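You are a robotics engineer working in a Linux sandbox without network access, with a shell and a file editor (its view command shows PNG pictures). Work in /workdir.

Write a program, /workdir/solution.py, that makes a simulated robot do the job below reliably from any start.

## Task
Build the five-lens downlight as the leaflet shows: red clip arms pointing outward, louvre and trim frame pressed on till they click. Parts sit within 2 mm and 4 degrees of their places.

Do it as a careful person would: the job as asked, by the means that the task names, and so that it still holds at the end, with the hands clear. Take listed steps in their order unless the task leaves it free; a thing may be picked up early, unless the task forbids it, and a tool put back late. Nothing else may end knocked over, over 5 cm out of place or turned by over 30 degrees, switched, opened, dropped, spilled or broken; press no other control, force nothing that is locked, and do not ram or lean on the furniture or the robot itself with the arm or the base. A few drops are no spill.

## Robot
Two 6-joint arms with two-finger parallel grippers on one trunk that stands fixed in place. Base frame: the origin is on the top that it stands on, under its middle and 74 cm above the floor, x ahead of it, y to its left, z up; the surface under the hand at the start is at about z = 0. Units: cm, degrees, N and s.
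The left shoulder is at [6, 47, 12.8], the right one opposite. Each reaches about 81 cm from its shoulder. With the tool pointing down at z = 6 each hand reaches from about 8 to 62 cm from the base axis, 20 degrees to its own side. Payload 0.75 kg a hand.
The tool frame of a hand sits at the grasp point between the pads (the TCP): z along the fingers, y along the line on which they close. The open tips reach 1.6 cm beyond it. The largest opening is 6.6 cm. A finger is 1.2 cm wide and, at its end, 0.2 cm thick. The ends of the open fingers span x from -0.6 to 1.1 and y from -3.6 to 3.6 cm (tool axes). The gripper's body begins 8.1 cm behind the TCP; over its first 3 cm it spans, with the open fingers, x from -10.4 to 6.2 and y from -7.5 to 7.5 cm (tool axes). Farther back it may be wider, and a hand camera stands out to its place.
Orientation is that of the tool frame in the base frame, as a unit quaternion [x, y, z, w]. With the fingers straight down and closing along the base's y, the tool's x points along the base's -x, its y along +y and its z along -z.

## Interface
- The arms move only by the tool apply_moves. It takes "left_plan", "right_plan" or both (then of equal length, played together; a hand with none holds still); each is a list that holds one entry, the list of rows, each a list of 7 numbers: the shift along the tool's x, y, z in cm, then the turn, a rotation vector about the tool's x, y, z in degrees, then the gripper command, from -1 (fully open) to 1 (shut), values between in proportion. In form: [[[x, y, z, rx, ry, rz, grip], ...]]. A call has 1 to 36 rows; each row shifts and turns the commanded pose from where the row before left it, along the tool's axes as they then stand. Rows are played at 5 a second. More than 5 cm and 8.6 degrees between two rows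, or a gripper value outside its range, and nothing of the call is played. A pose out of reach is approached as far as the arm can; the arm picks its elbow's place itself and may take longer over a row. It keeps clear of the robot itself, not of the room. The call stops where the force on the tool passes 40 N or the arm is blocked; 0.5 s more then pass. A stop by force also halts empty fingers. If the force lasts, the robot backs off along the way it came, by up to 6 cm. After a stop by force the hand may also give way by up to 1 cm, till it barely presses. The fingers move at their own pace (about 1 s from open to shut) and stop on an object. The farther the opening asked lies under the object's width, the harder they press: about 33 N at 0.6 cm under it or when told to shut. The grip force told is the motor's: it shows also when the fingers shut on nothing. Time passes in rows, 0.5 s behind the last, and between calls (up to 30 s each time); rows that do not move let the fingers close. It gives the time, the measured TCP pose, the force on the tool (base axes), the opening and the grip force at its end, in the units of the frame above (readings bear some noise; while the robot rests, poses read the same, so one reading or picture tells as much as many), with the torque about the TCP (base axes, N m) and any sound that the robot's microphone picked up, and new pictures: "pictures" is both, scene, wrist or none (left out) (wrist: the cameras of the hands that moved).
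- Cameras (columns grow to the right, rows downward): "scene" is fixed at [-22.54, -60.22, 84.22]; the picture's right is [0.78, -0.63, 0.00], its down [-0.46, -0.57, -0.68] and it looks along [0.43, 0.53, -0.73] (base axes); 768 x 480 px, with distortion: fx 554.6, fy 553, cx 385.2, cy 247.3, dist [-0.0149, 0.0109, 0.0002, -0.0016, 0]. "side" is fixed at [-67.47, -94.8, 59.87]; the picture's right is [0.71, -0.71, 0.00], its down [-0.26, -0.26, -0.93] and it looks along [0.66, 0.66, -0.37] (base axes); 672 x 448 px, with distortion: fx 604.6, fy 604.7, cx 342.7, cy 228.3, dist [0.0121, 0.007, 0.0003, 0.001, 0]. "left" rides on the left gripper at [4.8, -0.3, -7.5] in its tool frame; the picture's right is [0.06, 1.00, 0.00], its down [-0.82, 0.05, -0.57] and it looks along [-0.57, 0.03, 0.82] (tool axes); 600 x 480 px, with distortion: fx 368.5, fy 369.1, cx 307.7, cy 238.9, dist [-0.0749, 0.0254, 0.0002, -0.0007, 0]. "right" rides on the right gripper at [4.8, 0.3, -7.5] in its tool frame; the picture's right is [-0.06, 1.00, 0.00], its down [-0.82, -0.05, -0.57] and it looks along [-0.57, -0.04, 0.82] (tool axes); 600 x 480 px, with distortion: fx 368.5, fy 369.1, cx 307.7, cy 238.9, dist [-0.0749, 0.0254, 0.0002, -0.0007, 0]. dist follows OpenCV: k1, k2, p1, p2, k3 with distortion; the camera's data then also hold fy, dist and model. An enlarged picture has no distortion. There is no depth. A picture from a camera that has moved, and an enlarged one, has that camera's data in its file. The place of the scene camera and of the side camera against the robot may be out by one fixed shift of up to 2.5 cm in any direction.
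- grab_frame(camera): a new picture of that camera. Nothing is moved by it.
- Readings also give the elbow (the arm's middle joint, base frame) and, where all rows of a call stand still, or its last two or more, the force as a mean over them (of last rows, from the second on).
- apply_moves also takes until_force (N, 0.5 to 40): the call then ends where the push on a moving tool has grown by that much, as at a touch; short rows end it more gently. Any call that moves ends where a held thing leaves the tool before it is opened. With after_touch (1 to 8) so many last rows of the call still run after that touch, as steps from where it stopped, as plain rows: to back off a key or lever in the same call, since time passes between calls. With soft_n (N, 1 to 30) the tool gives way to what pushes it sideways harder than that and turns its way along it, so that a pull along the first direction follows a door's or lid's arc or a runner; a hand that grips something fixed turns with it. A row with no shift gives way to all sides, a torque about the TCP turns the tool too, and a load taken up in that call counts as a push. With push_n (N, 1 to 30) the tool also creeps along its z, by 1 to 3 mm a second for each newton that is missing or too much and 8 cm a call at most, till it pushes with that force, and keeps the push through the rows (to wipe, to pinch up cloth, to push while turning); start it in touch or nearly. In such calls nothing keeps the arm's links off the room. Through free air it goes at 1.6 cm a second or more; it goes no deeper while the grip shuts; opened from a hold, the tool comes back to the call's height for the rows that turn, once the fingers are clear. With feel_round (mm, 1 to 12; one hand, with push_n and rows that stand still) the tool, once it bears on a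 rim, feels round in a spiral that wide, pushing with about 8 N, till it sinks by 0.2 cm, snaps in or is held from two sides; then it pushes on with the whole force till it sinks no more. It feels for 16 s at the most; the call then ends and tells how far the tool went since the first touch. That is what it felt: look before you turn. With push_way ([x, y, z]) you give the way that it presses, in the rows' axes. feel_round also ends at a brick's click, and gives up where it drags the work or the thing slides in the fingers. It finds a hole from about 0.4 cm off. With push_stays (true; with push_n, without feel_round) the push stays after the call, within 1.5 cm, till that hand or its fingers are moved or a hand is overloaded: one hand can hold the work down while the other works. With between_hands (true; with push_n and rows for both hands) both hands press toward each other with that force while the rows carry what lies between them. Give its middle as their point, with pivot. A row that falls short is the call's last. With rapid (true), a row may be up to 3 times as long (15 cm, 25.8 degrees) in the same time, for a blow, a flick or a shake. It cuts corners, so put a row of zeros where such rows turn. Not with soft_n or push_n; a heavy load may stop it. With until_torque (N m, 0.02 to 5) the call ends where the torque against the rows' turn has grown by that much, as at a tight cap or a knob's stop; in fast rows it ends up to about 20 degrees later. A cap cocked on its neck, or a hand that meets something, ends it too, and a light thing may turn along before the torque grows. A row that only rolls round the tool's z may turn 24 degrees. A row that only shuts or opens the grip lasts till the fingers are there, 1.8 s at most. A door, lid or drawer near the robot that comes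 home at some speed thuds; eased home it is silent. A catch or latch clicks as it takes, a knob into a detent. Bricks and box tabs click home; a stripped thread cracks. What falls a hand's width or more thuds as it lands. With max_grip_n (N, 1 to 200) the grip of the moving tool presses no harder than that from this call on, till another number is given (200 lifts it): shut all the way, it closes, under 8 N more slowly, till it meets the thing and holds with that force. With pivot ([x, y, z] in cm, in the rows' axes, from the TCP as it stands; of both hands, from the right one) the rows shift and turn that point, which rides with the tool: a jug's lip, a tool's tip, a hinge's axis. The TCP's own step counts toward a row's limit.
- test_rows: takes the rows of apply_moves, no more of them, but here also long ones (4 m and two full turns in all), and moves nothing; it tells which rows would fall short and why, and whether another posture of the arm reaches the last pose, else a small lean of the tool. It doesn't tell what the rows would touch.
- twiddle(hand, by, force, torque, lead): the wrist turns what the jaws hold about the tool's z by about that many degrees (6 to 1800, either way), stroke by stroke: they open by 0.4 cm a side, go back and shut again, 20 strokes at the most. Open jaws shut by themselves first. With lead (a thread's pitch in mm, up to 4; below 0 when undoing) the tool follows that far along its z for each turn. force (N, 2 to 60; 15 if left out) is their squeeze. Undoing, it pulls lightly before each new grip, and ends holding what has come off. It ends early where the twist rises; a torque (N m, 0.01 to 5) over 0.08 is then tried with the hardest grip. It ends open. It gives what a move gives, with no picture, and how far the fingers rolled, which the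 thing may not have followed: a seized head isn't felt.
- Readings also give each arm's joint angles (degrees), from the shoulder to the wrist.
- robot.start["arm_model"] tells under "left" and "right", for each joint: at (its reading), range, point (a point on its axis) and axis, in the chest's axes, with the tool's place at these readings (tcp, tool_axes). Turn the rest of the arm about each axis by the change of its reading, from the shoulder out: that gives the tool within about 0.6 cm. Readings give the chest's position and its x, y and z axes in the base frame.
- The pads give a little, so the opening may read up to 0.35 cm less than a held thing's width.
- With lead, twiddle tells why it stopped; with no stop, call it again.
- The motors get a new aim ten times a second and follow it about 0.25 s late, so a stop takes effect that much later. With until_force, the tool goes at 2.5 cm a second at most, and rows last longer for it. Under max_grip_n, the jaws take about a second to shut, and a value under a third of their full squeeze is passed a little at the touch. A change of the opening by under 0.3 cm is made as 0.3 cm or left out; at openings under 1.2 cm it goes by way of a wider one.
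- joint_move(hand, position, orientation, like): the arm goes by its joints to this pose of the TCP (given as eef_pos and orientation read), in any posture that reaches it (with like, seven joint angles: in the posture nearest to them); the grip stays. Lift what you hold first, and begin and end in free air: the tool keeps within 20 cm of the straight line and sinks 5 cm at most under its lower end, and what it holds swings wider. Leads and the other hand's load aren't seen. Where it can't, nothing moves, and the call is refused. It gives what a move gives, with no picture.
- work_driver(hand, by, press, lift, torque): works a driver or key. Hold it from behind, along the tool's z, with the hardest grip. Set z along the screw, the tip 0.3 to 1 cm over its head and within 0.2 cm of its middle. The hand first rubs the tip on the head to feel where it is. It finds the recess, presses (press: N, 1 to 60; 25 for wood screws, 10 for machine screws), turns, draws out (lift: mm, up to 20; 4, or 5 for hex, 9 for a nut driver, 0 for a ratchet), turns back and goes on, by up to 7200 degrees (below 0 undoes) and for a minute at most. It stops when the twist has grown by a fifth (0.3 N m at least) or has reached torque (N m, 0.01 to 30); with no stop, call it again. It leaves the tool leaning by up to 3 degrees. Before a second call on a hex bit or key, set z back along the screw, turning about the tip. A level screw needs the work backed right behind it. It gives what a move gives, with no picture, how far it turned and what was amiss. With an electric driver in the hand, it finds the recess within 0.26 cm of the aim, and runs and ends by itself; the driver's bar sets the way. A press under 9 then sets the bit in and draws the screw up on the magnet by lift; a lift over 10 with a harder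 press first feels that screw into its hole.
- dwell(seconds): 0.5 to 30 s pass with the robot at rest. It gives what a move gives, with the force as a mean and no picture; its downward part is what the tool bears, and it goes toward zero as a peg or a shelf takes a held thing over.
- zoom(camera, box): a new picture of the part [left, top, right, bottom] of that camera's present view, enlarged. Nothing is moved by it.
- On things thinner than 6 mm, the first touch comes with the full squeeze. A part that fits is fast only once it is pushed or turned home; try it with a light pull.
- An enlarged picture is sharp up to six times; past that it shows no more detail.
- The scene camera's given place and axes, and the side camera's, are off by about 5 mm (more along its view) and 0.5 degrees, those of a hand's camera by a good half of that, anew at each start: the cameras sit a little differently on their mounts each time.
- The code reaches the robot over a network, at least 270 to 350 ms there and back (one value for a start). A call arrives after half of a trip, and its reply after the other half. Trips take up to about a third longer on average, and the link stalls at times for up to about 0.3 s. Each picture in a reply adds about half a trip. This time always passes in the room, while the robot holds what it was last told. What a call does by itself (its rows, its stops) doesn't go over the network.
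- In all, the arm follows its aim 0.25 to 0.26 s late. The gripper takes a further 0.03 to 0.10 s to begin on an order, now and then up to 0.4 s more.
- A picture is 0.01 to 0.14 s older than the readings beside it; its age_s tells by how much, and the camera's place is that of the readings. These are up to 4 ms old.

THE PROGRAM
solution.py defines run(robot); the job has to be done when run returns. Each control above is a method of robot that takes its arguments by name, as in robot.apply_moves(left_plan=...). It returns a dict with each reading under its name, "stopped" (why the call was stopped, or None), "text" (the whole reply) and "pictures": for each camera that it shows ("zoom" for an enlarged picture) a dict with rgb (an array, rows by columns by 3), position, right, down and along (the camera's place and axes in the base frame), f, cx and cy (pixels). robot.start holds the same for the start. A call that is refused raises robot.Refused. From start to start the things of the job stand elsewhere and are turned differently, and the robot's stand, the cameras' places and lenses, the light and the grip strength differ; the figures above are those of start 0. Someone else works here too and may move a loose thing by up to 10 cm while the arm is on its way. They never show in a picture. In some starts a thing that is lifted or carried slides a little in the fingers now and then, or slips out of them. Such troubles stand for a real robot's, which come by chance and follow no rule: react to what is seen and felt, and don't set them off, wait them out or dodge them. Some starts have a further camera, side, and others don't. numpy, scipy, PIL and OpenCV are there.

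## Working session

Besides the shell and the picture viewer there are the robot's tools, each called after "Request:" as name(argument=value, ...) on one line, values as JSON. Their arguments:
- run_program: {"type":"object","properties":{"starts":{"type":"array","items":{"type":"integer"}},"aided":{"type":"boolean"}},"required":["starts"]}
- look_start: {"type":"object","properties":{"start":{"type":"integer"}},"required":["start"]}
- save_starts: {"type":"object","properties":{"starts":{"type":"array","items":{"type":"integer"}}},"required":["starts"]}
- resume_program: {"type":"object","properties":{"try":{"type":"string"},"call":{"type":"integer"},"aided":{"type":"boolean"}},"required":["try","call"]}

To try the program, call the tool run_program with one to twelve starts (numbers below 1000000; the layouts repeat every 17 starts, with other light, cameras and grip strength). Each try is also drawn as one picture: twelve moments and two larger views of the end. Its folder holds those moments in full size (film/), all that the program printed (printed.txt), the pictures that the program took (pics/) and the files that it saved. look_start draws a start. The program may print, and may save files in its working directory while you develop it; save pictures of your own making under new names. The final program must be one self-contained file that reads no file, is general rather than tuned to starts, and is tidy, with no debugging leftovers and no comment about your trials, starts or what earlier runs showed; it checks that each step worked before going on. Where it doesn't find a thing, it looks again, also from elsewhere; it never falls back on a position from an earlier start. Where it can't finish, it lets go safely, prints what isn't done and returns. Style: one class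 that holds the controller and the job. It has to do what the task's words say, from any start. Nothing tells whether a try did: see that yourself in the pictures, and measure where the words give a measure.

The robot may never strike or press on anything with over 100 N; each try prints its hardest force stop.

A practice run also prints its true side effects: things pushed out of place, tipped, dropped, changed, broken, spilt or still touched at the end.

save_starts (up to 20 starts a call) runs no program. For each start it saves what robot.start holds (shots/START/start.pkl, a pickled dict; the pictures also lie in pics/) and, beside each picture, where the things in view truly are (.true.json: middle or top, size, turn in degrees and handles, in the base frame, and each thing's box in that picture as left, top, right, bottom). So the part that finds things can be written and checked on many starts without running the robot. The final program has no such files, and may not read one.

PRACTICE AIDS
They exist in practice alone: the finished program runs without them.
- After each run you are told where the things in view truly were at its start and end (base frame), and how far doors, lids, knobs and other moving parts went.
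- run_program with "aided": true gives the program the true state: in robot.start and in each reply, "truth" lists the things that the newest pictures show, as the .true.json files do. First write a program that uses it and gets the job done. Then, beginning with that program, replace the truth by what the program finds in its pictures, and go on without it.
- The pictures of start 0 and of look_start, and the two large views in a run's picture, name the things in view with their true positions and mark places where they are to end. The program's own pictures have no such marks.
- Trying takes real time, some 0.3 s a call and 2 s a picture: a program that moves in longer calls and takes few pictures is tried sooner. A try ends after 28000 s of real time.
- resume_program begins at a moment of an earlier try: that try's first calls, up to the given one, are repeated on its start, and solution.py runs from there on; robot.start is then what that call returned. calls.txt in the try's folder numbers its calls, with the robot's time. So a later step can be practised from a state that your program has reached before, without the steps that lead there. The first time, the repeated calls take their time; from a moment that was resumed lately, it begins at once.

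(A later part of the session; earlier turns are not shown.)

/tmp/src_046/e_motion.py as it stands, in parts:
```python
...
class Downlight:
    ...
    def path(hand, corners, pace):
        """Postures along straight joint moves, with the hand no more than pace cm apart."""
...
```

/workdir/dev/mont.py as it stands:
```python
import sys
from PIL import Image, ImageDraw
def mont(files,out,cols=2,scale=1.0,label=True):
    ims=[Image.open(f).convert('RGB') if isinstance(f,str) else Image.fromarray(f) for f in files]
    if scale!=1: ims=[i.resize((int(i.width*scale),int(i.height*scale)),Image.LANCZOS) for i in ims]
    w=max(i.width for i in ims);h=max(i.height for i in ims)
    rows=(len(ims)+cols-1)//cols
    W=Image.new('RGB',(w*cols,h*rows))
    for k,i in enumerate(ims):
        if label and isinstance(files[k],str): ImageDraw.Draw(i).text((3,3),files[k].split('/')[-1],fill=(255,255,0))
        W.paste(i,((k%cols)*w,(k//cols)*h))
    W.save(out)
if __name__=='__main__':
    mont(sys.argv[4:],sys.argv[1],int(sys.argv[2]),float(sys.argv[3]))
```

View /workdir/v/a.png

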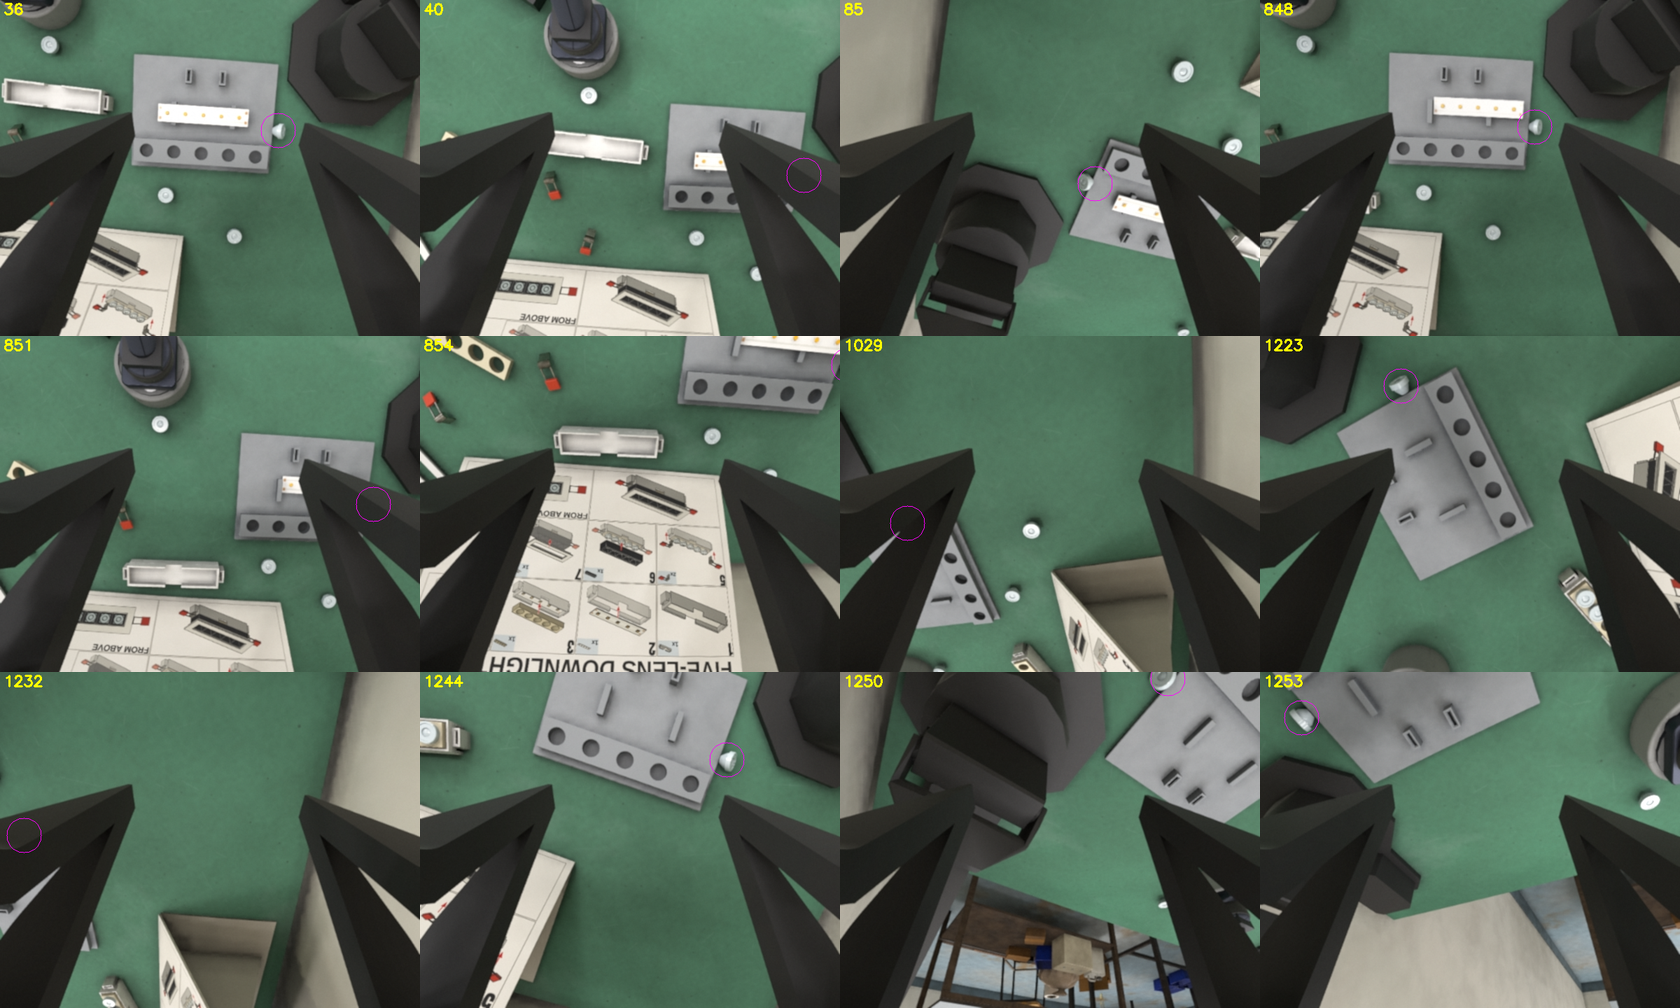

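Request:
run_program(starts=[224,225,226,227,228,229,230,231,232,233,234,235], aided=false)

```text
start 224: the program ran to its end; ended at 1609 s after 817 calls; force stops 0; side effects: none; picture: runs/048_start224/film.png
truly, at the start (base frame, cm): narrow downlight body middle [18.1, 2.6, 1.4], turned -91.0 degrees; wide led board middle [32.0, 25.4, 1.7], turned -88.0 degrees; lens carrier middle [33.8, -6.6, 0.7], turned -38.0 degrees; cone lens middle [23.7, 33.4, 1.4], turned -40.0 degrees; cone lens middle [41.7, 15.3, 1.0], turned -11.0 degrees; cone lens middle [16.8, 25.8, 0.8], turned 16.0 degrees; cone lens middle [23.2, 0.7, 0.8], turned -36.0 degrees; cone lens middle [44.2, 4.0, 0.8], turned -170.0 degrees; spring clip middle [7.9, 12.0, 0.3], turned 7.0 degrees; spring clip middle [46.1, 14.1, 0.3], turned 140.0 degrees; glare louvre middle [24.0, -31.5, 1.3], turned -88.0 degrees; trim frame middle [40.7, -27.4, 0.6], turned 93.0 degrees; kitting board middle [32.0, 25.4, 1.0], turned -88.0 degrees; leaflet middle [61.0, -1.3, 13.3], turned -88.0 degrees
truly, at the end (base frame, cm): narrow downlight body middle [29.8, 9.4, 1.4], turned 0.0 degrees; wide led board middle [29.8, 9.5, 2.0], turned 179.0 degrees; lens carrier middle [29.9, 9.4, 2.7], turned 180.0 degrees; cone lens middle [32.6, 9.4, 3.1], turned 152.0 degrees; cone lens middle [35.3, 9.4, 3.1], turned 26.0 degrees; cone lens middle [29.9, 9.4, 3.1], turned -80.0 degrees; cone lens middle [24.5, 9.4, 3.1], turned -91.0 degrees; cone lens middle [27.2, 9.4, 3.1], turned -119.0 degrees; spring clip middle [39.3, 9.3, 2.0], turned 0.0 degrees; spring clip middle [20.4, 9.5, 2.0], turned 180.0 degrees; glare louvre middle [29.8, 9.4, 4.1], turned 0.0 degrees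; trim frame middle [29.8, 9.4, 5.1], turned 0.0 degrees; kitting board middle [32.0, 25.4, 1.0], turned -88.0 degrees
Setback: the carrier did not go in.
Setback: there is no way to set the louvre down.
The downlight is built.

start 225: the program ran to its end; ended at 1493 s after 764 calls; force stops 0; side effects: none; picture: runs/048_start225/film.png
truly, at the start (base frame, cm): narrow downlight body middle [17.0, -4.3, 1.4], turned -173.0 degrees; wide led board middle [26.5, 24.2, 1.7], turned -90.0 degrees; lens carrier middle [35.9, -5.8, 0.7], turned 176.0 degrees; cone lens middle [20.7, 40.4, 0.8], turned 122.0 degrees; cone lens middle [41.4, 17.1, 0.8], turned 102.0 degrees; cone lens middle [31.3, 3.7, 0.8], turned -165.0 degrees; cone lens middle [45.2, 33.5, 0.8], turned 57.0 degrees; cone lens middle [10.4, 31.8, 0.8], turned -32.0 degrees; spring clip middle [41.2, 27.9, 0.3], turned -135.0 degrees; spring clip middle [22.2, 10.7, 0.3], turned 29.0 degrees; glare louvre middle [3.1, -22.8, 1.3], turned 103.0 degrees; trim frame middle [34.2, -31.7, 0.6], turned -23.0 degrees; kitting board middle [26.5, 24.2, 1.0], turned -90.0 degrees
truly, at the end (base frame, cm): narrow downlight body middle [27.8, 3.4, 1.4], turned 30.0 degrees; wide led board middle [27.7, 3.4, 2.0], turned -150.0 degrees; lens carrier middle [27.8, 3.4, 2.7], turned 30.0 degrees; cone lens middle [27.8, 3.4, 3.1], turned 165.0 degrees; cone lens middle [23.1, 0.7, 3.1], turned -175.0 degrees; cone lens middle [25.4, 2.1, 3.1], turned -72.0 degrees; cone lens middle [30.2, 4.7, 3.1], turned -33.0 degrees; cone lens middle [32.5, 6.1, 3.1], turned 57.0 degrees; spring clip middle [35.9, 8.1, 2.0], turned 30.0 degrees; spring clip middle [19.6, -1.4, 2.0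], turned -150.0 degrees; glare louvre middle [27.8, 3.4, 4.1], turned 30.0 degrees; trim frame middle [27.8, 3.4, 5.1], turned -150.0 degrees; kitting board middle [26.5, 24.2, 1.0], turned -90.0 degrees
Setback: the lens is not where it was.
The downlight is built.

start 226: the program ran to its end; ended at 1665 s after 863 calls; force stops 0; side effects: none; picture: runs/048_start226/film.png
truly, at the start (base frame, cm): narrow downlight body middle [36.3, 4.6, 1.4], turned 92.0 degrees; wide led board middle [26.5, 29.2, 1.7], turned -90.0 degrees; lens carrier middle [20.8, 6.6, 0.7], turned -39.0 degrees; cone lens middle [17.3, 38.6, 0.9], turned -76.0 degrees; cone lens middle [39.3, 40.7, 0.8], turned -8.0 degrees; cone lens middle [19.8, 44.6, 0.8], turned 114.0 degrees; cone lens middle [1.7, 17.4, 0.8], turned -9.0 degrees; cone lens middle [8.1, 10.8, 0.8], turned 147.0 degrees; spring clip middle [42.3, 30.0, 0.3], turned 99.0 degrees; spring clip middle [9.6, 18.1, 0.3], turned -49.0 degrees; glare louvre middle [15.5, -21.0, 1.3], turned -23.0 degrees; trim frame middle [36.7, -31.6, 0.6], turned -75.0 degrees; leaflet middle [53.2, -4.6, 13.3], turned -91.0 degrees; kitting board middle [26.5, 29.2, 1.0], turned -90.0 degrees
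truly, at the end (base frame, cm): narrow downlight body middle [30.5, 0.2, 1.4], turned 61.0 degrees; wide led board middle [30.6, 0.2, 2.0], turned -119.0 degrees; lens carrier middle [30.5, 0.2, 2.7], turned -119.0 degrees; cone lens middle [30.5, 0.2, 3.1], turned 70.0 degrees; cone lens middle [33.1, 4.9, 3.1], turned 85.0 degrees; cone lens middle [27.9, -4.5, 3.1], turned -163.0 degrees; cone lens middle [31.8, 2.6, 3.1], turned 11.0 degrees; cone lens middle [29.2, -2.2, 3.1], turned -174.0 degrees; spring clip middle [35.1, 8.5, 2.0], turned 61.0 degrees; spring clip middle [25.9, -8.0, 2.0], turned -119.0 degrees; glare louvre middle [30.5, 0.2, 4.1], turned -119.0 degrees; trim frame middle [30.5, 0.2, 5.1], turned -119.0 degrees; kitting board middle [26.5, 29.2, 1.0], turned -90.0 degrees
Setback: the carrier did not go in.
Setback: the lens is not where it was.
Setback: the lens is not where it was.
The downlight is built.

start 227: the program ran to its end; ended at 4619 s after 2021 calls; force stops 0; side effects: none; picture: runs/048_start227/film.png
truly, at the start (base frame, cm): narrow downlight body middle [34.6, -6.4, 1.4], turned 89.0 degrees; wide led board middle [30.6, 25.5, 1.7], turned -94.0 degrees; lens carrier middle [13.9, -18.5, 0.7], turned 85.0 degrees; cone lens middle [44.8, 28.4, 0.8], turned 53.0 degrees; cone lens middle [47.7, 8.6, 0.8], turned -32.0 degrees; cone lens middle [25.4, 36.4, 1.4], turned 156.0 degrees; cone lens middle [24.7, 3.2, 0.8], turned 34.0 degrees; cone lens middle [14.7, -1.6, 0.8], turned 9.0 degrees; spring clip middle [2.7, 12.5, 0.3], turned 163.0 degrees; spring clip middle [44.3, 21.1, 0.3], turned 83.0 degrees; glare louvre middle [40.8, -12.1, 1.3], turned 95.0 degrees; trim frame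 middle [38.5, -29.9, 0.6], turned 13.0 degrees; kitting board middle [30.6, 25.5, 1.0], turned -94.0 degrees; leaflet middle [61.3, -0.9, 13.3], turned -91.0 degrees
truly, at the end (base frame, cm): narrow downlight body middle [32.3, -1.1, 1.4], turned -93.0 degrees; wide led board middle [32.3, -1.1, 2.0], turned 87.0 degrees; lens carrier middle [32.3, -1.0, 2.7], turned 87.0 degrees; cone lens middle [32.6, 4.4, 3.1], turned -65.0 degrees; cone lens middle [32.5, 1.7, 3.1], turned -83.0 degrees; cone lens middle [32.3, -3.8, 3.1], turned -84.0 degrees; cone lens middle [32.1, -6.5, 3.1], turned 132.0 degrees; cone lens middle [32.4, -1.0, 3.1], turned -65.0 degrees; spring clip middle [31.9, -10.5, 2.0], turned -93.0 degrees; spring clip middle [32.8, 8.4, 2.0], turned 87.0 degrees; glare louvre middle [32.3, -1.1, 4.1], turned -92.0 degrees; trim frame middle [32.0, -0.6, 7.4], turned -95.0 degrees; kitting board middle [30.7, 25.4, 1.0], turned -94.0 degrees
Setback: the body is not where it was.
Setback: the body is not where it was.
Setback: the body is not where it was.
Setback: no grasp of the board lets it be fitted.
Setback: the board is not where it was.
Setback: the carrier did not go in.
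Setback: the carrier did not go in.
Setback: the carrier did not go in.
Setback: the lens is not where it was.
Setback: the lens is not where it was.
Setback: the trim did not go in.
Setback: a trim does not sit right.
Setback: the trim is not where it was.
Setback: no trim was found.
Setback: no trim was found.
Setback: no trim was found.
Setback: the trim is out of reach.
Setback: the trim is not where it was.
Setback: no trim was found.
Not done: trim

start 228: the program ran to its end; ended at 3066 s after 1538 calls; force stops 1, the hardest at 47 N; side effects: none; picture: runs/048_start228/film.png
truly, at the start (base frame, cm): narrow downlight body middle [30.4, 0.9, 1.4], turned -119.0 degrees; wide led board middle [31.3, 21.9, 1.7], turned -91.0 degrees; lens carrier middle [10.2, -7.4, 0.7], turned 69.0 degrees; cone lens middle [45.0, 22.9, 0.8], turned 170.0 degrees; cone lens middle [25.9, 28.8, 1.4], turned 90.0 degrees; cone lens middle [16.1, 24.6, 0.8], turned 43.0 degrees; cone lens middle [50.7, 27.6, 0.8], turned 101.0 degrees; cone lens middle [29.2, 12.1, 1.4], turned 0.0 degrees; spring clip middle [16.7, 7.6, 0.3], turned 161.0 degrees; spring clip middle [14.8, 29.0, 0.3], turned -9.0 degrees; glare louvre middle [34.1, -29.3, 1.3], turned 70.0 degrees; trim frame middle [42.5, -9.9, 0.6], turned 72.0 degrees; kitting board middle [31.3, 21.9, 1.0], turned -91.0 degrees; leaflet middle [59.9, 0.5, 13.3], turned -91.0 degrees
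truly, at the end (base frame, cm): narrow downlight body middle [28.2, 0.5, 1.4], turned 45.0 degrees; wide led board middle [28.3, 0.5, 2.0], turned -135.0 degrees; lens carrier middle [28.1, 0.5, 2.7], turned -135.0 degrees; cone lens middle [32.0, 4.3, 3.1], turned -90.0 degrees; cone lens middle [28.1, 0.5, 3.1], turned -20.0 degrees; cone lens middle [26.2, -1.5, 3.1], turned 69.0 degrees; cone lens middle [30.1, 2.4, 3.1], turned -163.0 degrees; spring clip middle [21.4, -6.2, 2.0], turned -135.0 degrees; spring clip middle [34.9, 7.1, 2.0], turned 45.0 degrees; glare louvre middle [28.2, 0.5, 4.1], turned 45.0 degrees; trim frame middle [28.2, 0.5, 5.1], turned -135.0 degrees; kitting board middle [31.3, 21.9, 1.0], turned -91.0 degrees
Setback: there is no way to set the carrier down.
Setback: the carrier could not be stood up.
Setback: the carrier could not be stood up.
Setback: the carrier could not be stood up.
Setback: the carrier could not be stood up.
Setback: the carrier is not where it was.
Setback: the clip is not where it was.
The downlight is built.

start 229: the program ran to its end; ended at 1623 s after 840 calls; force stops 0; side effects: none; picture: runs/048_start229/film.png
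truly, at the start (base frame, cm): narrow downlight body middle [22.7, 7.8, 1.4], turned -170.0 degrees; wide led board middle [31.5, 24.2, 1.7], turned -90.0 degrees; lens carrier middle [30.4, -15.5, 0.7], turned 175.0 degrees; cone lens middle [19.0, 14.0, 0.8], turned -5.0 degrees; cone lens middle [16.4, 29.6, 0.8], turned -156.0 degrees; cone lens middle [25.4, 36.0, 0.9], turned 75.0 degrees; cone lens middle [27.1, 30.1, 1.4], turned -52.0 degrees; cone lens middle [24.5, 14.4, 1.4], turned -92.0 degrees; spring clip middle [49.0, 36.6, 0.3], turned 153.0 degrees; spring clip middle [45.2, 13.2, 0.3], turned -70.0 degrees; glare louvre middle [19.7, -5.6, 1.3], turned 153.0 degrees; trim frame middle [41.2, -31.1, 0.6], turned -82.0 degrees; kitting board middle [31.5, 24.2, 1.0], turned -90.0 degrees
truly, at the end (base frame, cm): narrow downlight body middle [30.4, 6.5, 1.4], turned 179.0 degrees; wide led board middle [30.4, 6.6, 2.0], turned -1.0 degrees; lens carrier middle [30.3, 6.5, 2.7], turned 179.0 degrees; cone lens middle [33.0, 6.5, 3.1], turned -27.0 degrees; cone lens middle [27.6, 6.5, 3.1], turned -100.0 degrees; cone lens middle [25.0, 6.5, 3.1], turned 135.0 degrees; cone lens middle [30.4, 6.5, 3.1], turned 9.0 degrees; cone lens middle [35.7, 6.4, 3.1], turned -172.0 degrees; spring clip middle [20.9, 6.7, 2.0], turned 179.0 degrees; spring clip middle [39.8, 6.4, 2.0], turned -1.0 degrees; glare louvre middle [30.4, 6.5, 4.1], turned -1.0 degrees; trim frame middle [30.4, 6.5, 5.1], turned -1.0 degrees; kitting board middle [31.5, 24.2, 1.0], turned -90.0 degrees
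Setback: the carrier did not go in.
Setback: the lens did not go in.
Setback: the lens is not seen in the fingers.
The downlight is built.

start 230: the program ran to its end; ended at 1583 s after 829 calls; force stops 0; side effects: none; picture: runs/048_start230/film.png
truly, at the start (base frame, cm): narrow downlight body middle [12.5, -20.2, 1.4], turned 30.0 degrees; wide led board middle [26.5, 24.2, 1.7], turned -90.0 degrees; lens carrier middle [22.2, -34.9, 0.7], turned -169.0 degrees; cone lens middle [23.0, 39.0, 0.8], turned -12.0 degrees; cone lens middle [29.6, -3.0, 0.8], turned -169.0 degrees; cone lens middle [30.2, 4.1, 0.8], turned -143.0 degrees; cone lens middle [13.5, 2.2, 0.8], turned 41.0 degrees; cone lens middle [19.8, -0.7, 0.8], turned -142.0 degrees; spring clip middle [43.5, 37.1, 0.3], turned 128.0 degrees; spring clip middle [39.7, 19.4, 0.3], turned -5.0 degrees; glare louvre middle [35.7, -9.8, 1.3], turned 161.0 degrees; trim frame middle [35.2, -23.3, 0.6], turned -6.0 degrees; leaflet middle [56.4, 1.6, 13.3], turned -88.0 degrees; kitting board middle [26.5, 24.2, 1.0], turned -90.0 degrees
truly, at the end (base frame, cm): narrow downlight body middle [30.4, 6.5, 1.4], turned -178.0 degrees; wide led board middle [30.4, 6.5, 2.0], turned 2.0 degrees; lens carrier middle [30.3, 6.5, 2.7], turned -179.0 degrees; cone lens middle [33.0, 6.6, 3.1], turned 137.0 degrees; cone lens middle [27.6, 6.5, 3.1], turned 152.0 degrees; cone lens middle [24.9, 6.4, 3.1], turned 118.0 degrees; cone lens middle [35.8, 6.7, 3.1], turned -150.0 degrees; cone lens middle [30.4, 6.5, 3.1], turned 155.0 degrees; spring clip middle [39.8, 6.8, 2.0], turned 2.0 degrees; spring clip middle [20.9, 6.2, 2.0], turned -178.0 degrees; glare louvre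 middle [30.4, 6.5, 4.1], turned 1.0 degrees; trim frame middle [30.4, 6.5, 5.1], turned 1.0 degrees; kitting board middle [26.5, 24.2, 1.0], turned -90.0 degrees
The downlight is built.

start 231: the program ran to its end; ended at 1610 s after 840 calls; force stops 0; side effects: none; picture: runs/048_start231/film.png
truly, at the start (base frame, cm): narrow downlight body middle [40.7, -27.0, 1.4], turned -6.0 degrees; wide led board middle [29.0, 24.1, 1.7], turned -91.0 degrees; lens carrier middle [16.5, -29.1, 0.7], turned -140.0 degrees; cone lens middle [21.1, 29.8, 1.4], turned -129.0 degrees; cone lens middle [45.2, 27.2, 0.8], turned 40.0 degrees; cone lens middle [30.1, -3.1, 0.8], turned 103.0 degrees; cone lens middle [26.5, 5.3, 0.8], turned -41.0 degrees; cone lens middle [21.6, 15.6, 1.4], turned 37.0 degrees; spring clip middle [44.8, 1.0, 0.3], turned 74.0 degrees; spring clip middle [13.0, 23.6, 0.3], turned 179.0 degrees; glare louvre middle [14.1, -7.4, 1.3], turned 152.0 degrees; trim frame middle [40.1, -11.9, 0.6], turned 104.0 degrees; kitting board middle [29.0, 24.1, 1.0], turned -91.0 degrees; leaflet middle [62.0, -6.0, 13.3], turned -89.0 degrees
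truly, at the end (base frame, cm): narrow downlight body middle [30.7, 2.4, 1.4], turned -132.0 degrees; wide led board middle [30.7, 2.5, 2.0], turned -132.0 degrees; lens carrier middle [30.7, 2.4, 2.7], turned 47.0 degrees; cone lens middle [28.9, 0.4, 3.1], turned 148.0 degrees; cone lens middle [30.8, 2.4, 3.1], turned -86.0 degrees; cone lens middle [27.1, -1.6, 3.1], turned -126.0 degrees; cone lens middle [34.3, 6.3, 3.1], turned 130.0 degrees; cone lens middle [32.6, 4.3, 3.1], turned 0.0 degrees; spring clip middle [37.1, 9.4, 2.0], turned 48.0 degrees; spring clip middle [24.4, -4.6, 2.0], turned -132.0 degrees; glare louvre middle [30.7, 2.4, 4.1], turned 47.0 degrees; trim frame middle [30.7, 2.4, 5.1], turned -133.0 degrees; kitting board middle [29.0, 24.1, 1.0], turned -91.0 degrees
Setback: the trim did not go in.
The downlight is built.

start 232: the program ran to its end; ended at 1479 s after 722 calls; force stops 0; side effects: none; picture: runs/048_start232/film.png
truly, at the start (base frame, cm): narrow downlight body middle [35.2, 7.4, 1.4], turned 168.0 degrees; wide led board middle [31.5, 24.2, 1.7], turned -90.0 degrees; lens carrier middle [10.1, -27.0, 0.7], turned -152.0 degrees; cone lens middle [20.5, 13.7, 0.8], turned -98.0 degrees; cone lens middle [39.4, 38.5, 0.8], turned -83.0 degrees; cone lens middle [17.2, 1.5, 0.8], turned -49.0 degrees; cone lens middle [18.7, 27.9, 0.8], turned 95.0 degrees; cone lens middle [30.7, -7.4, 0.8], turned -96.0 degrees; spring clip middle [26.2, -0.8, 0.3], turned -28.0 degrees; spring clip middle [45.8, 26.2, 0.3], turned -13.0 degrees; glare louvre middle [27.3, -19.5, 1.3], turned 154.0 degrees; trim frame middle [53.3, -37.9, 0.6], turned 84.0 degrees; kitting board middle [31.5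, 24.2, 1.0], turned -90.0 degrees
truly, at the end (base frame, cm): narrow downlight body middle [36.5, 0.1, 1.4], turned -90.0 degrees; wide led board middle [36.6, 0.2, 2.0], turned 90.0 degrees; lens carrier middle [36.5, 0.1, 2.7], turned 90.0 degrees; cone lens middle [36.5, 2.8, 3.1], turned 158.0 degrees; cone lens middle [36.5, 5.5, 3.1], turned -150.0 degrees; cone lens middle [36.5, 0.1, 3.1], turned 46.0 degrees; cone lens middle [36.5, -2.6, 3.1], turned -170.0 degrees; cone lens middle [36.6, -5.3, 3.1], turned 13.0 degrees; spring clip middle [36.5, -9.3, 2.0], turned -90.0 degrees; spring clip middle [36.5, 9.6, 2.0], turned 90.0 degrees; glare louvre middle [36.5, 0.1, 4.1], turned 90.0 degrees; trim frame middle [36.5, 0.1, 5.1], turned 90.0 degrees; kitting board middle [31.5, 24.2, 1.0], turned -90.0 degrees
Setback: the lens is not where it was.
The downlight is built.

start 233: the program ran to its end; ended at 1546 s after 787 calls; force stops 0; side effects: none; picture: runs/048_start233/film.png
truly, at the start (base frame, cm): narrow downlight body middle [21.7, -14.8, 1.4], turned -29.0 degrees; wide led board middle [31.5, 24.2, 1.7], turned -90.0 degrees; lens carrier middle [42.6, -5.3, 0.7], turned 58.0 degrees; cone lens middle [14.1, 15.1, 0.8], turned -155.0 degrees; cone lens middle [23.4, 22.9, 1.4], turned 38.0 degrees; cone lens middle [32.3, 44.0, 0.8], turned 155.0 degrees; cone lens middle [31.4, -5.8, 0.8], turned 133.0 degrees; cone lens middle [16.5, 22.6, 0.8], turned -105.0 degrees; spring clip middle [25.6, -3.1, 0.3], turned 73.0 degrees; spring clip middle [30.4, 4.7, 0.3], turned -101.0 degrees; glare louvre middle [36.1, -22.4, 1.3], turned 91.0 degrees; trim frame middle [54.6, -31.5, 0.6], turned 161.0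 degrees; kitting board middle [31.5, 24.2, 1.0], turned -90.0 degrees; leaflet middle [60.1, -3.2, 13.3], turned -92.0 degrees
truly, at the end (base frame, cm): narrow downlight body middle [28.9, 2.0, 1.4], turned 45.0 degrees; wide led board middle [29.0, 1.9, 2.0], turned 45.0 degrees; lens carrier middle [28.9, 2.0, 2.7], turned 46.0 degrees; cone lens middle [25.2, -1.9, 3.1], turned -89.0 degrees; cone lens middle [28.9, 2.0, 3.1], turned 145.0 degrees; cone lens middle [30.8, 3.9, 3.1], turned -177.0 degrees; cone lens middle [27.1, 0.0, 3.1], turned 178.0 degrees; cone lens middle [32.6, 5.8, 3.1], turned 2.0 degrees; spring clip middle [35.6, 8.7, 2.0], turned 45.0 degrees; spring clip middle [22.3, -4.7, 2.0], turned -135.0 degrees; glare louvre middle [28.9, 2.0, 4.1], turned 46.0 degrees; trim frame middle [28.9, 2.0, 5.1], turned -134.0 degrees; kitting board middle [31.5, 24.2, 1.0], turned -90.0 degrees
The downlight is built.

start 234: the program ran to its end; ended at 1437 s after 753 calls; force stops 0; side effects: none; picture: runs/048_start234/film.png
truly, at the start (base frame, cm): narrow downlight body middle [27.2, -10.0, 1.4], turned 91.0 degrees; wide led board middle [29.2, 21.3, 1.7], turned -82.0 degrees; lens carrier middle [36.5, -27.8, 0.7], turned 8.0 degrees; cone lens middle [46.8, 23.5, 0.8], turned 58.0 degrees; cone lens middle [37.5, 5.2, 0.8], turned -29.0 degrees; cone lens middle [23.2, 16.0, 1.4], turned 170.0 degrees; cone lens middle [31.2, 33.5, 0.9], turned -165.0 degrees; cone lens middle [9.1, 2.5, 0.8], turned 5.0 degrees; spring clip middle [29.7, 41.1, 0.3], turned -50.0 degrees; spring clip middle [45.7, 8.3, 0.3], turned 115.0 degrees; glare louvre middle [39.7, -9.0, 1.3], turned 135.0 degrees; trim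 frame middle [31.5, -37.5, 0.6], turned -168.0 degrees; leaflet middle [60.5, -1.5, 13.3], turned -87.0 degrees; kitting board middle [29.2, 21.3, 1.0], turned -82.0 degrees
truly, at the end (base frame, cm): narrow downlight body middle [28.8, -4.1, 1.4], turned 62.0 degrees; wide led board middle [28.8, -4.0, 2.0], turned -118.0 degrees; lens carrier middle [28.8, -4.1, 2.7], turned 61.0 degrees; cone lens middle [31.4, 0.7, 3.1], turned -110.0 degrees; cone lens middle [30.1, -1.7, 3.1], turned -127.0 degrees; cone lens middle [28.8, -4.1, 3.1], turned -163.0 degrees; cone lens middle [26.2, -8.8, 3.1], turned 50.0 degrees; cone lens middle [27.5, -6.5, 3.1], turned 83.0 degrees; spring clip middle [24.3, -12.4, 2.0], turned -118.0 degrees; spring clip middle [33.3, 4.3, 2.0], turned 62.0 degrees; glare louvre middle [28.8, -4.1, 4.1], turned 61.0 degrees; trim frame middle [28.8, -4.1, 5.1], turned -119.0 degrees; kitting board middle [29.2, 21.3, 1.0], turned -82.0 degrees
Setback: the carrier is not where it was.
Setback: the lens is not where it was.
The downlight is built.

start 235: the program ran to its end; ended at 1707 s after 889 calls; force stops 0; side effects: none; picture: runs/048_start235/film.png
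truly, at the start (base frame, cm): narrow downlight body middle [26.3, -30.2, 1.4], turned 77.0 degrees; wide led board middle [27.2, 22.1, 1.7], turned -91.0 degrees; lens carrier middle [2.0, -16.0, 0.7], turned 18.0 degrees; cone lens middle [43.4, 27.2, 0.8], turned -162.0 degrees; cone lens middle [40.0, 38.5, 0.8], turned -162.0 degrees; cone lens middle [8.4, 18.5, 0.8], turned -161.0 degrees; cone lens middle [18.4, 33.9, 0.9], turned -63.0 degrees; cone lens middle [24.8, 3.9, 0.8], turned 73.0 degrees; spring clip middle [31.0, 5.6, 0.3], turned -8.0 degrees; spring clip middle [3.1, 17.3, 0.3], turned -83.0 degrees; glare louvre middle [21.8, -13.6, 1.3], turned -28.0 degrees; trim frame middle [35.7, -30.0, 0.6], turned -96.0 degrees; kitting board middle [27.2, 22.1, 1.0], turned -91.0 degrees; leaflet middle [55.3, 0.9, 13.3], turned -88.0 degrees
truly, at the end (base frame, cm): narrow downlight body middle [28.1, -3.2, 1.4], turned -14.0 degrees; wide led board middle [28.1, -3.3, 2.0], turned 166.0 degrees; lens carrier middle [28.1, -3.2, 2.7], turned -14.0 degrees; cone lens middle [22.9, -1.8, 3.1], turned -113.0 degrees; cone lens middle [25.5, -2.5, 3.1], turned -5.0 degrees; cone lens middle [33.4, -4.5, 3.1], turned -6.0 degrees; cone lens middle [28.1, -3.1, 3.1], turned 158.0 degrees; cone lens middle [30.7, -3.9, 3.1], turned 119.0 degrees; spring clip middle [19.0, -0.9, 2.0], turned 166.0 degrees; spring clip middle [37.3, -5.5, 2.0], turned -14.0 degrees; glare louvre middle [28.1, -3.2, 4.1], turned -14.0 degrees; trim frame middle [28.1, -3.2, 5.1], turned 166.0 degrees; kitting board middle [27.2, 22.1, 1.0], turned -91.0 degrees
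Setback: the board did not go in.
Setback: the board did not go in.
The downlight is built.
```

```bash
cd /workdir; cat > /tmp/pm.py <<'E'
import sys,glob,json,numpy as np
sys.path.insert(0,'/workdir/dev')
from mont import mont
from PIL import Image
import cv2
def files(R): return sorted(glob.glob(f'/workdir/runs/{R}/pics/*.png'),key=lambda f:int(f.split('/')[-1].split('_')[0]))
def num(f): return int(f.split('/')[-1].split('_')[0])
def sheet(F,out='v/a.png',cols=5,scale=.6):
    ims=[]
    for f in F:
        im=np.array(Image.open(f).convert('RGB'))[:480,:600].copy();cv2.putText(im,f.split('/')[-1][:-4],(5,25),0,.9,(255,255,0),2);ims.append(im)
    mont(ims,out,cols,scale)
E
python3 - <<'E'
exec(open('/tmp/pm.py').read())
F=files('048_start228');print(len(F),[num(f) for f in F[-60:]])
sheet(F[-40:-10],'v/a.png',6,.5)
F=files('048_start227');print(len(F));
print([f.split('/')[-1][:-4] for f in F if 1000<num(f)<1600])
E
```

```text
301 [1272, 1275, 1280, 1287, 1293, 1296, 1302, 1307, 1311, 1314, 1319, 1322, 1330, 1333, 1335, 1338, 1348, 1356, 1362, 1365, 1370, 1375, 1382, 1385, 1400, 1403, 1407, 1410, 1418, 1421, 1423, 1425, 1436, 1444, 1451, 1454, 1457, 1460, 1469, 1472, 1474, 1476, 1488, 1498, 1510, 1513, 1521, 1523, 1531, 1534, 1538, 1540, 1549, 1558, 1564, 1567, 1571, 1576, 1599, 1602]
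504
['1001_right', '1007_right', '1010_right', '1018_right', '1021_right', '1023_right', '1025_right', '1034_right', '1042_right', '1048_right', '1051_right', '1054_right', '1057_right', '1060_right', '1065_right', '1068_right', '1070_right', '1073_right', '1081_right', '1091_right', '1108_right', '1111_right', '1116_right', '1122_right', '1130_right', '1133_right', '1135_right', '1138_right', '1149_right', '1156_right', '1161_right', '1164_right', '1166_right', '1168_right', '1172_right', '1180_right', '1186_right', '1189_right', '1194_left', '1197_left', '1200_left', '1203_scene', '1206_left', '1209_left', '1212_left', '1215_left', '1218_left', '1221_left', '1224_left', '1227_left', '1230_left', '1233_left', '1236_left', '1239_left', '1245_right', '1248_right', '1251_right', '1254_right', '1257_right', '1260_right', '1263_right', '1266_right', '1269_right', '1274_left', '1277_left', '1280_left', '1285_right', '1289_right', '1290_right', '1293_right', '1296_scene', '1299_left', '1302_left', '1305_left', '1308_left', '1311_left', '1314_left', '1317_left', '1320_left', '1323_left', '1326_left', '1329_left', '1332_left', '1337_right', '1340_right', '1343_right', '1346_right', '1350_right', '1353_right', '1356_right', '1359_right', '1362_right', '1365_right', '1368_right', '1371_scene', '1374_left', '1377_left', '1380_left', '1383_left', '1386_left', '1389_left', '1392_left', '1395_left', '1398_left', '1401_left', '1404_left', '1407_left', '1412_right', '1415_right', '1418_right', '1421_right', '1424_right', '1427_right', '1431_right', '1434_right', '1437_right', '1440_right', '1443_right', '1446_right', '1449_right', '1454_left', '1457_left', '1460_left', '1463_left', '1466_left', '1469_scene', '1472_left', '1475_left', '1478_left', '1481_left', '1484_left', '1487_left', '1490_left',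 '1493_left', '1496_left', '1499_left', '1502_left', '1505_left', '1510_right', '1513_right', '1516_right', '1519_right', '1522_right', '1525_right', '1528_right', '1532_right', '1535_right', '1540_left', '1543_left', '1546_left', '1551_right', '1554_right', '1555_right', '1558_right', '1561_scene', '1564_left', '1567_left', '1570_left', '1573_left', '1576_left', '1579_left', '1582_left', '1585_left', '1588_left', '1591_left', '1594_left', '1597_left']
```

View /workdir/v/a.png

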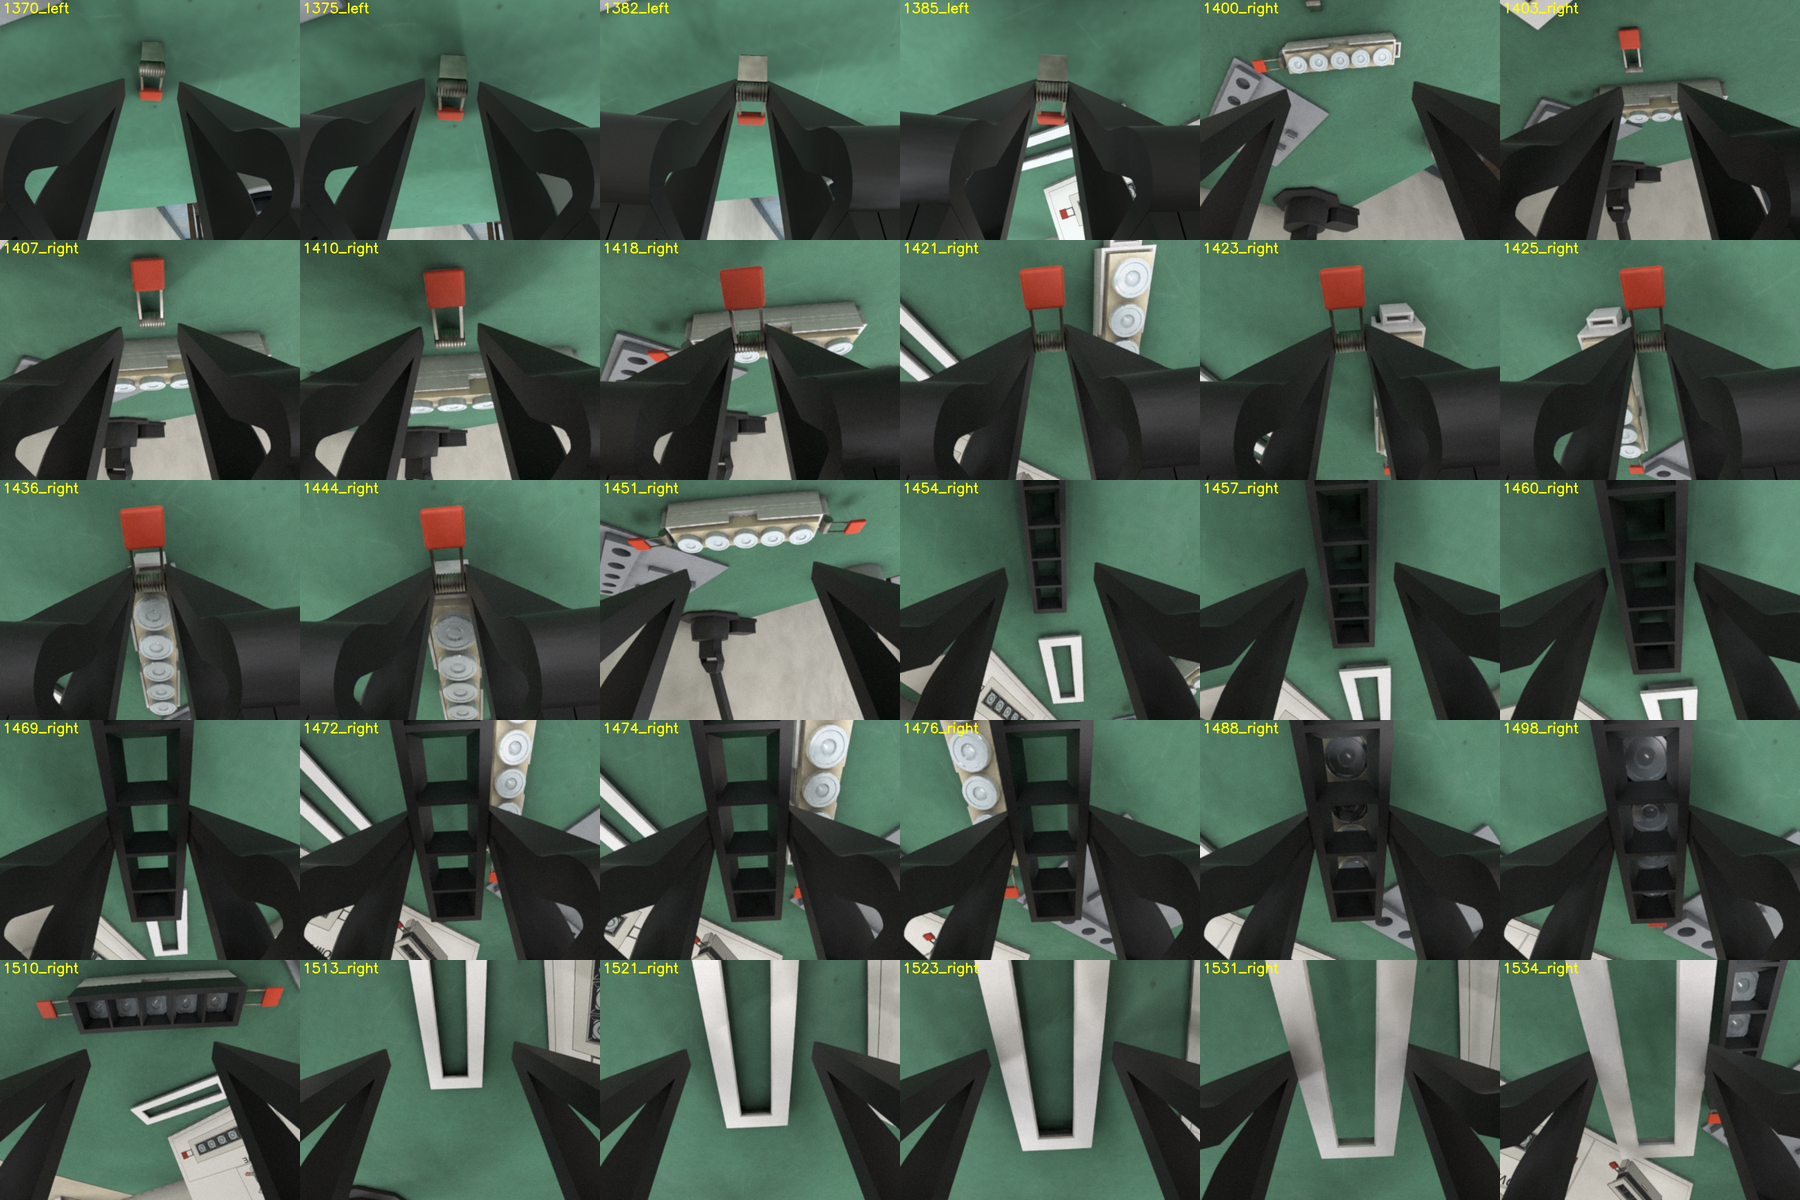

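View /workdir/runs/048_start227/film.png

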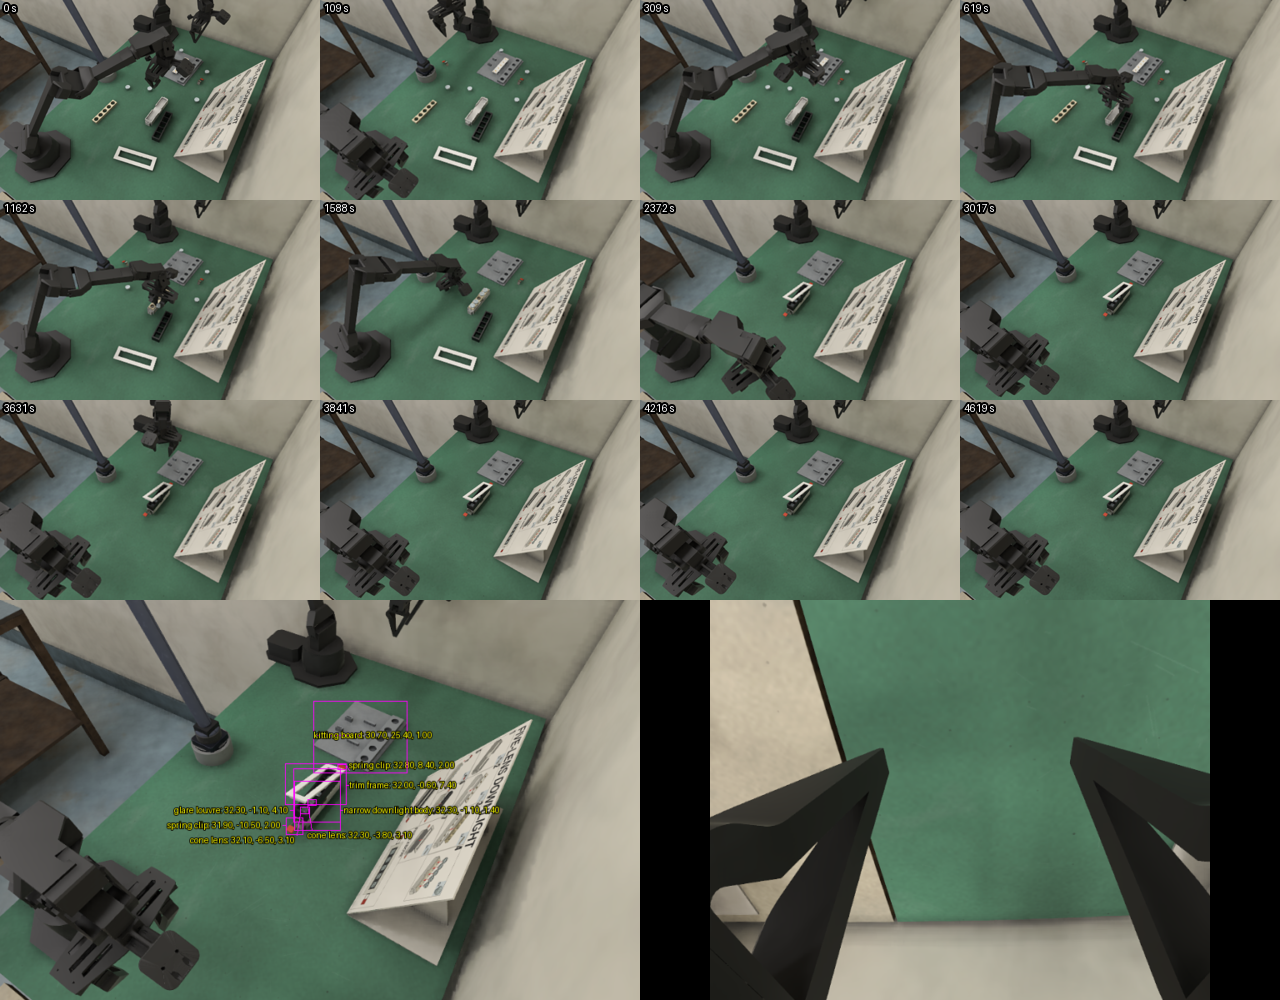

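```bash
cd /workdir; python3 - <<'E'
exec(open('/tmp/pm.py').read())
F=files('048_start227')
sheet([f for f in F if 1108<=num(f)<=1200 or num(f) in(1274,1277,1280,1285,1289,1290,1293,1454)],'v/a.png',6,.5)
E
grep -n "" runs/048_start227/calls.txt | sed -n '1085,1160p' | tr '\n' ';' | cut -c1-2500
```

```text
1085:1085 2127.4 s apply_moves;1086:1086 2128.7 s apply_moves;1087:1087 2129.9 s apply_moves;1088:1088 2131.2 s apply_moves;1089:1089 2132.4 s apply_moves;1090:1090 2133.7 s apply_moves;1091:1091 2134.7 s apply_moves;1092:1092 2136.4 s apply_moves;1093:1093 2137.6 s apply_moves;1094:1094 2138.9 s apply_moves;1095:1095 2140.1 s apply_moves;1096:1096 2141.3 s apply_moves;1097:1097 2142.4 s apply_moves;1098:1098 2144.9 s apply_moves;1099:1099 2146.4 s apply_moves;1100:1100 2146.7 s test_rows;1101:1101 2151.0 s apply_moves;1102:1102 2152.0 s apply_moves;1103:1103 2154.2 s test_rows;1104:1104 2158.4 s apply_moves;1105:1105 2159.5 s apply_moves;1106:1106 2162.2 s apply_moves;1107:1107 2163.2 s apply_moves;1108:1108 2167.4 s apply_moves;1109:1109 2168.5 s apply_moves;1110:1110 2171.7 s apply_moves;1111:1111 2173.1 s apply_moves;1112:1112 2174.4 s apply_moves;1113:1113 2175.4 s apply_moves;1114:1114 2176.9 s apply_moves;1115:1115 2178.2 s apply_moves;1116:1116 2179.4 s apply_moves;1117:1117 2180.7 s apply_moves;1118:1118 2181.9 s apply_moves;1119:1119 2183.2 s apply_moves;1120:1120 2184.4 s apply_moves;1121:1121 2185.5 s apply_moves;1122:1122 2187.3 s apply_moves;1123:1123 2189.2 s apply_moves;1124:1124 2191.0 s apply_moves;1125:1125 2191.7 s test_rows;1126:1126 2196.0 s apply_moves;1127:1127 2197.0 s apply_moves;1128:1128 2203.7 s test_rows;1129:1129 2206.1 s apply_moves;1130:1130 2207.2 s apply_moves;1131:1131 2215.3 s test_rows;1132:1132 2219.3 s apply_moves;1133:1133 2219.7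 s test_rows;1134:1134 2223.6 s apply_moves;1135:1135 2224.6 s apply_moves;1136:1136 2228.0 s test_rows;1137:1137 2232.2 s apply_moves;1138:1138 2233.3 s apply_moves;1139:1139 2238.2 s test_rows;1140:1140 2240.4 s apply_moves;1141:1141 2241.5 s apply_moves;1142:1142 2246.8 s test_rows;1143:1143 2251.5 s apply_moves;1144:1144 2251.8 s grab_frame;1145:1145 2252.9 s test_rows;1146:1146 2256.5 s apply_moves;1147:1147 2257.6 s apply_moves;1148:1148 2263.8 s test_rows;1149:1149 2267.9 s apply_moves;1150:1150 2268.9 s apply_moves;1151:1151 2271.3 s test_rows;1152:1152 2273.5 s apply_moves;1153:1153 2274.6 s apply_moves;1154:1154 2276.6 s test_rows;1155:1155 2279.5 s apply_moves;1156:1156 2280.5 s apply_moves;1157:1157 2283.2 s test_rows;1158:1158 2285.6 s apply_moves;1159:1159 2286.7 s apply_moves;1160:1160 2289.3 s test_rows;
```

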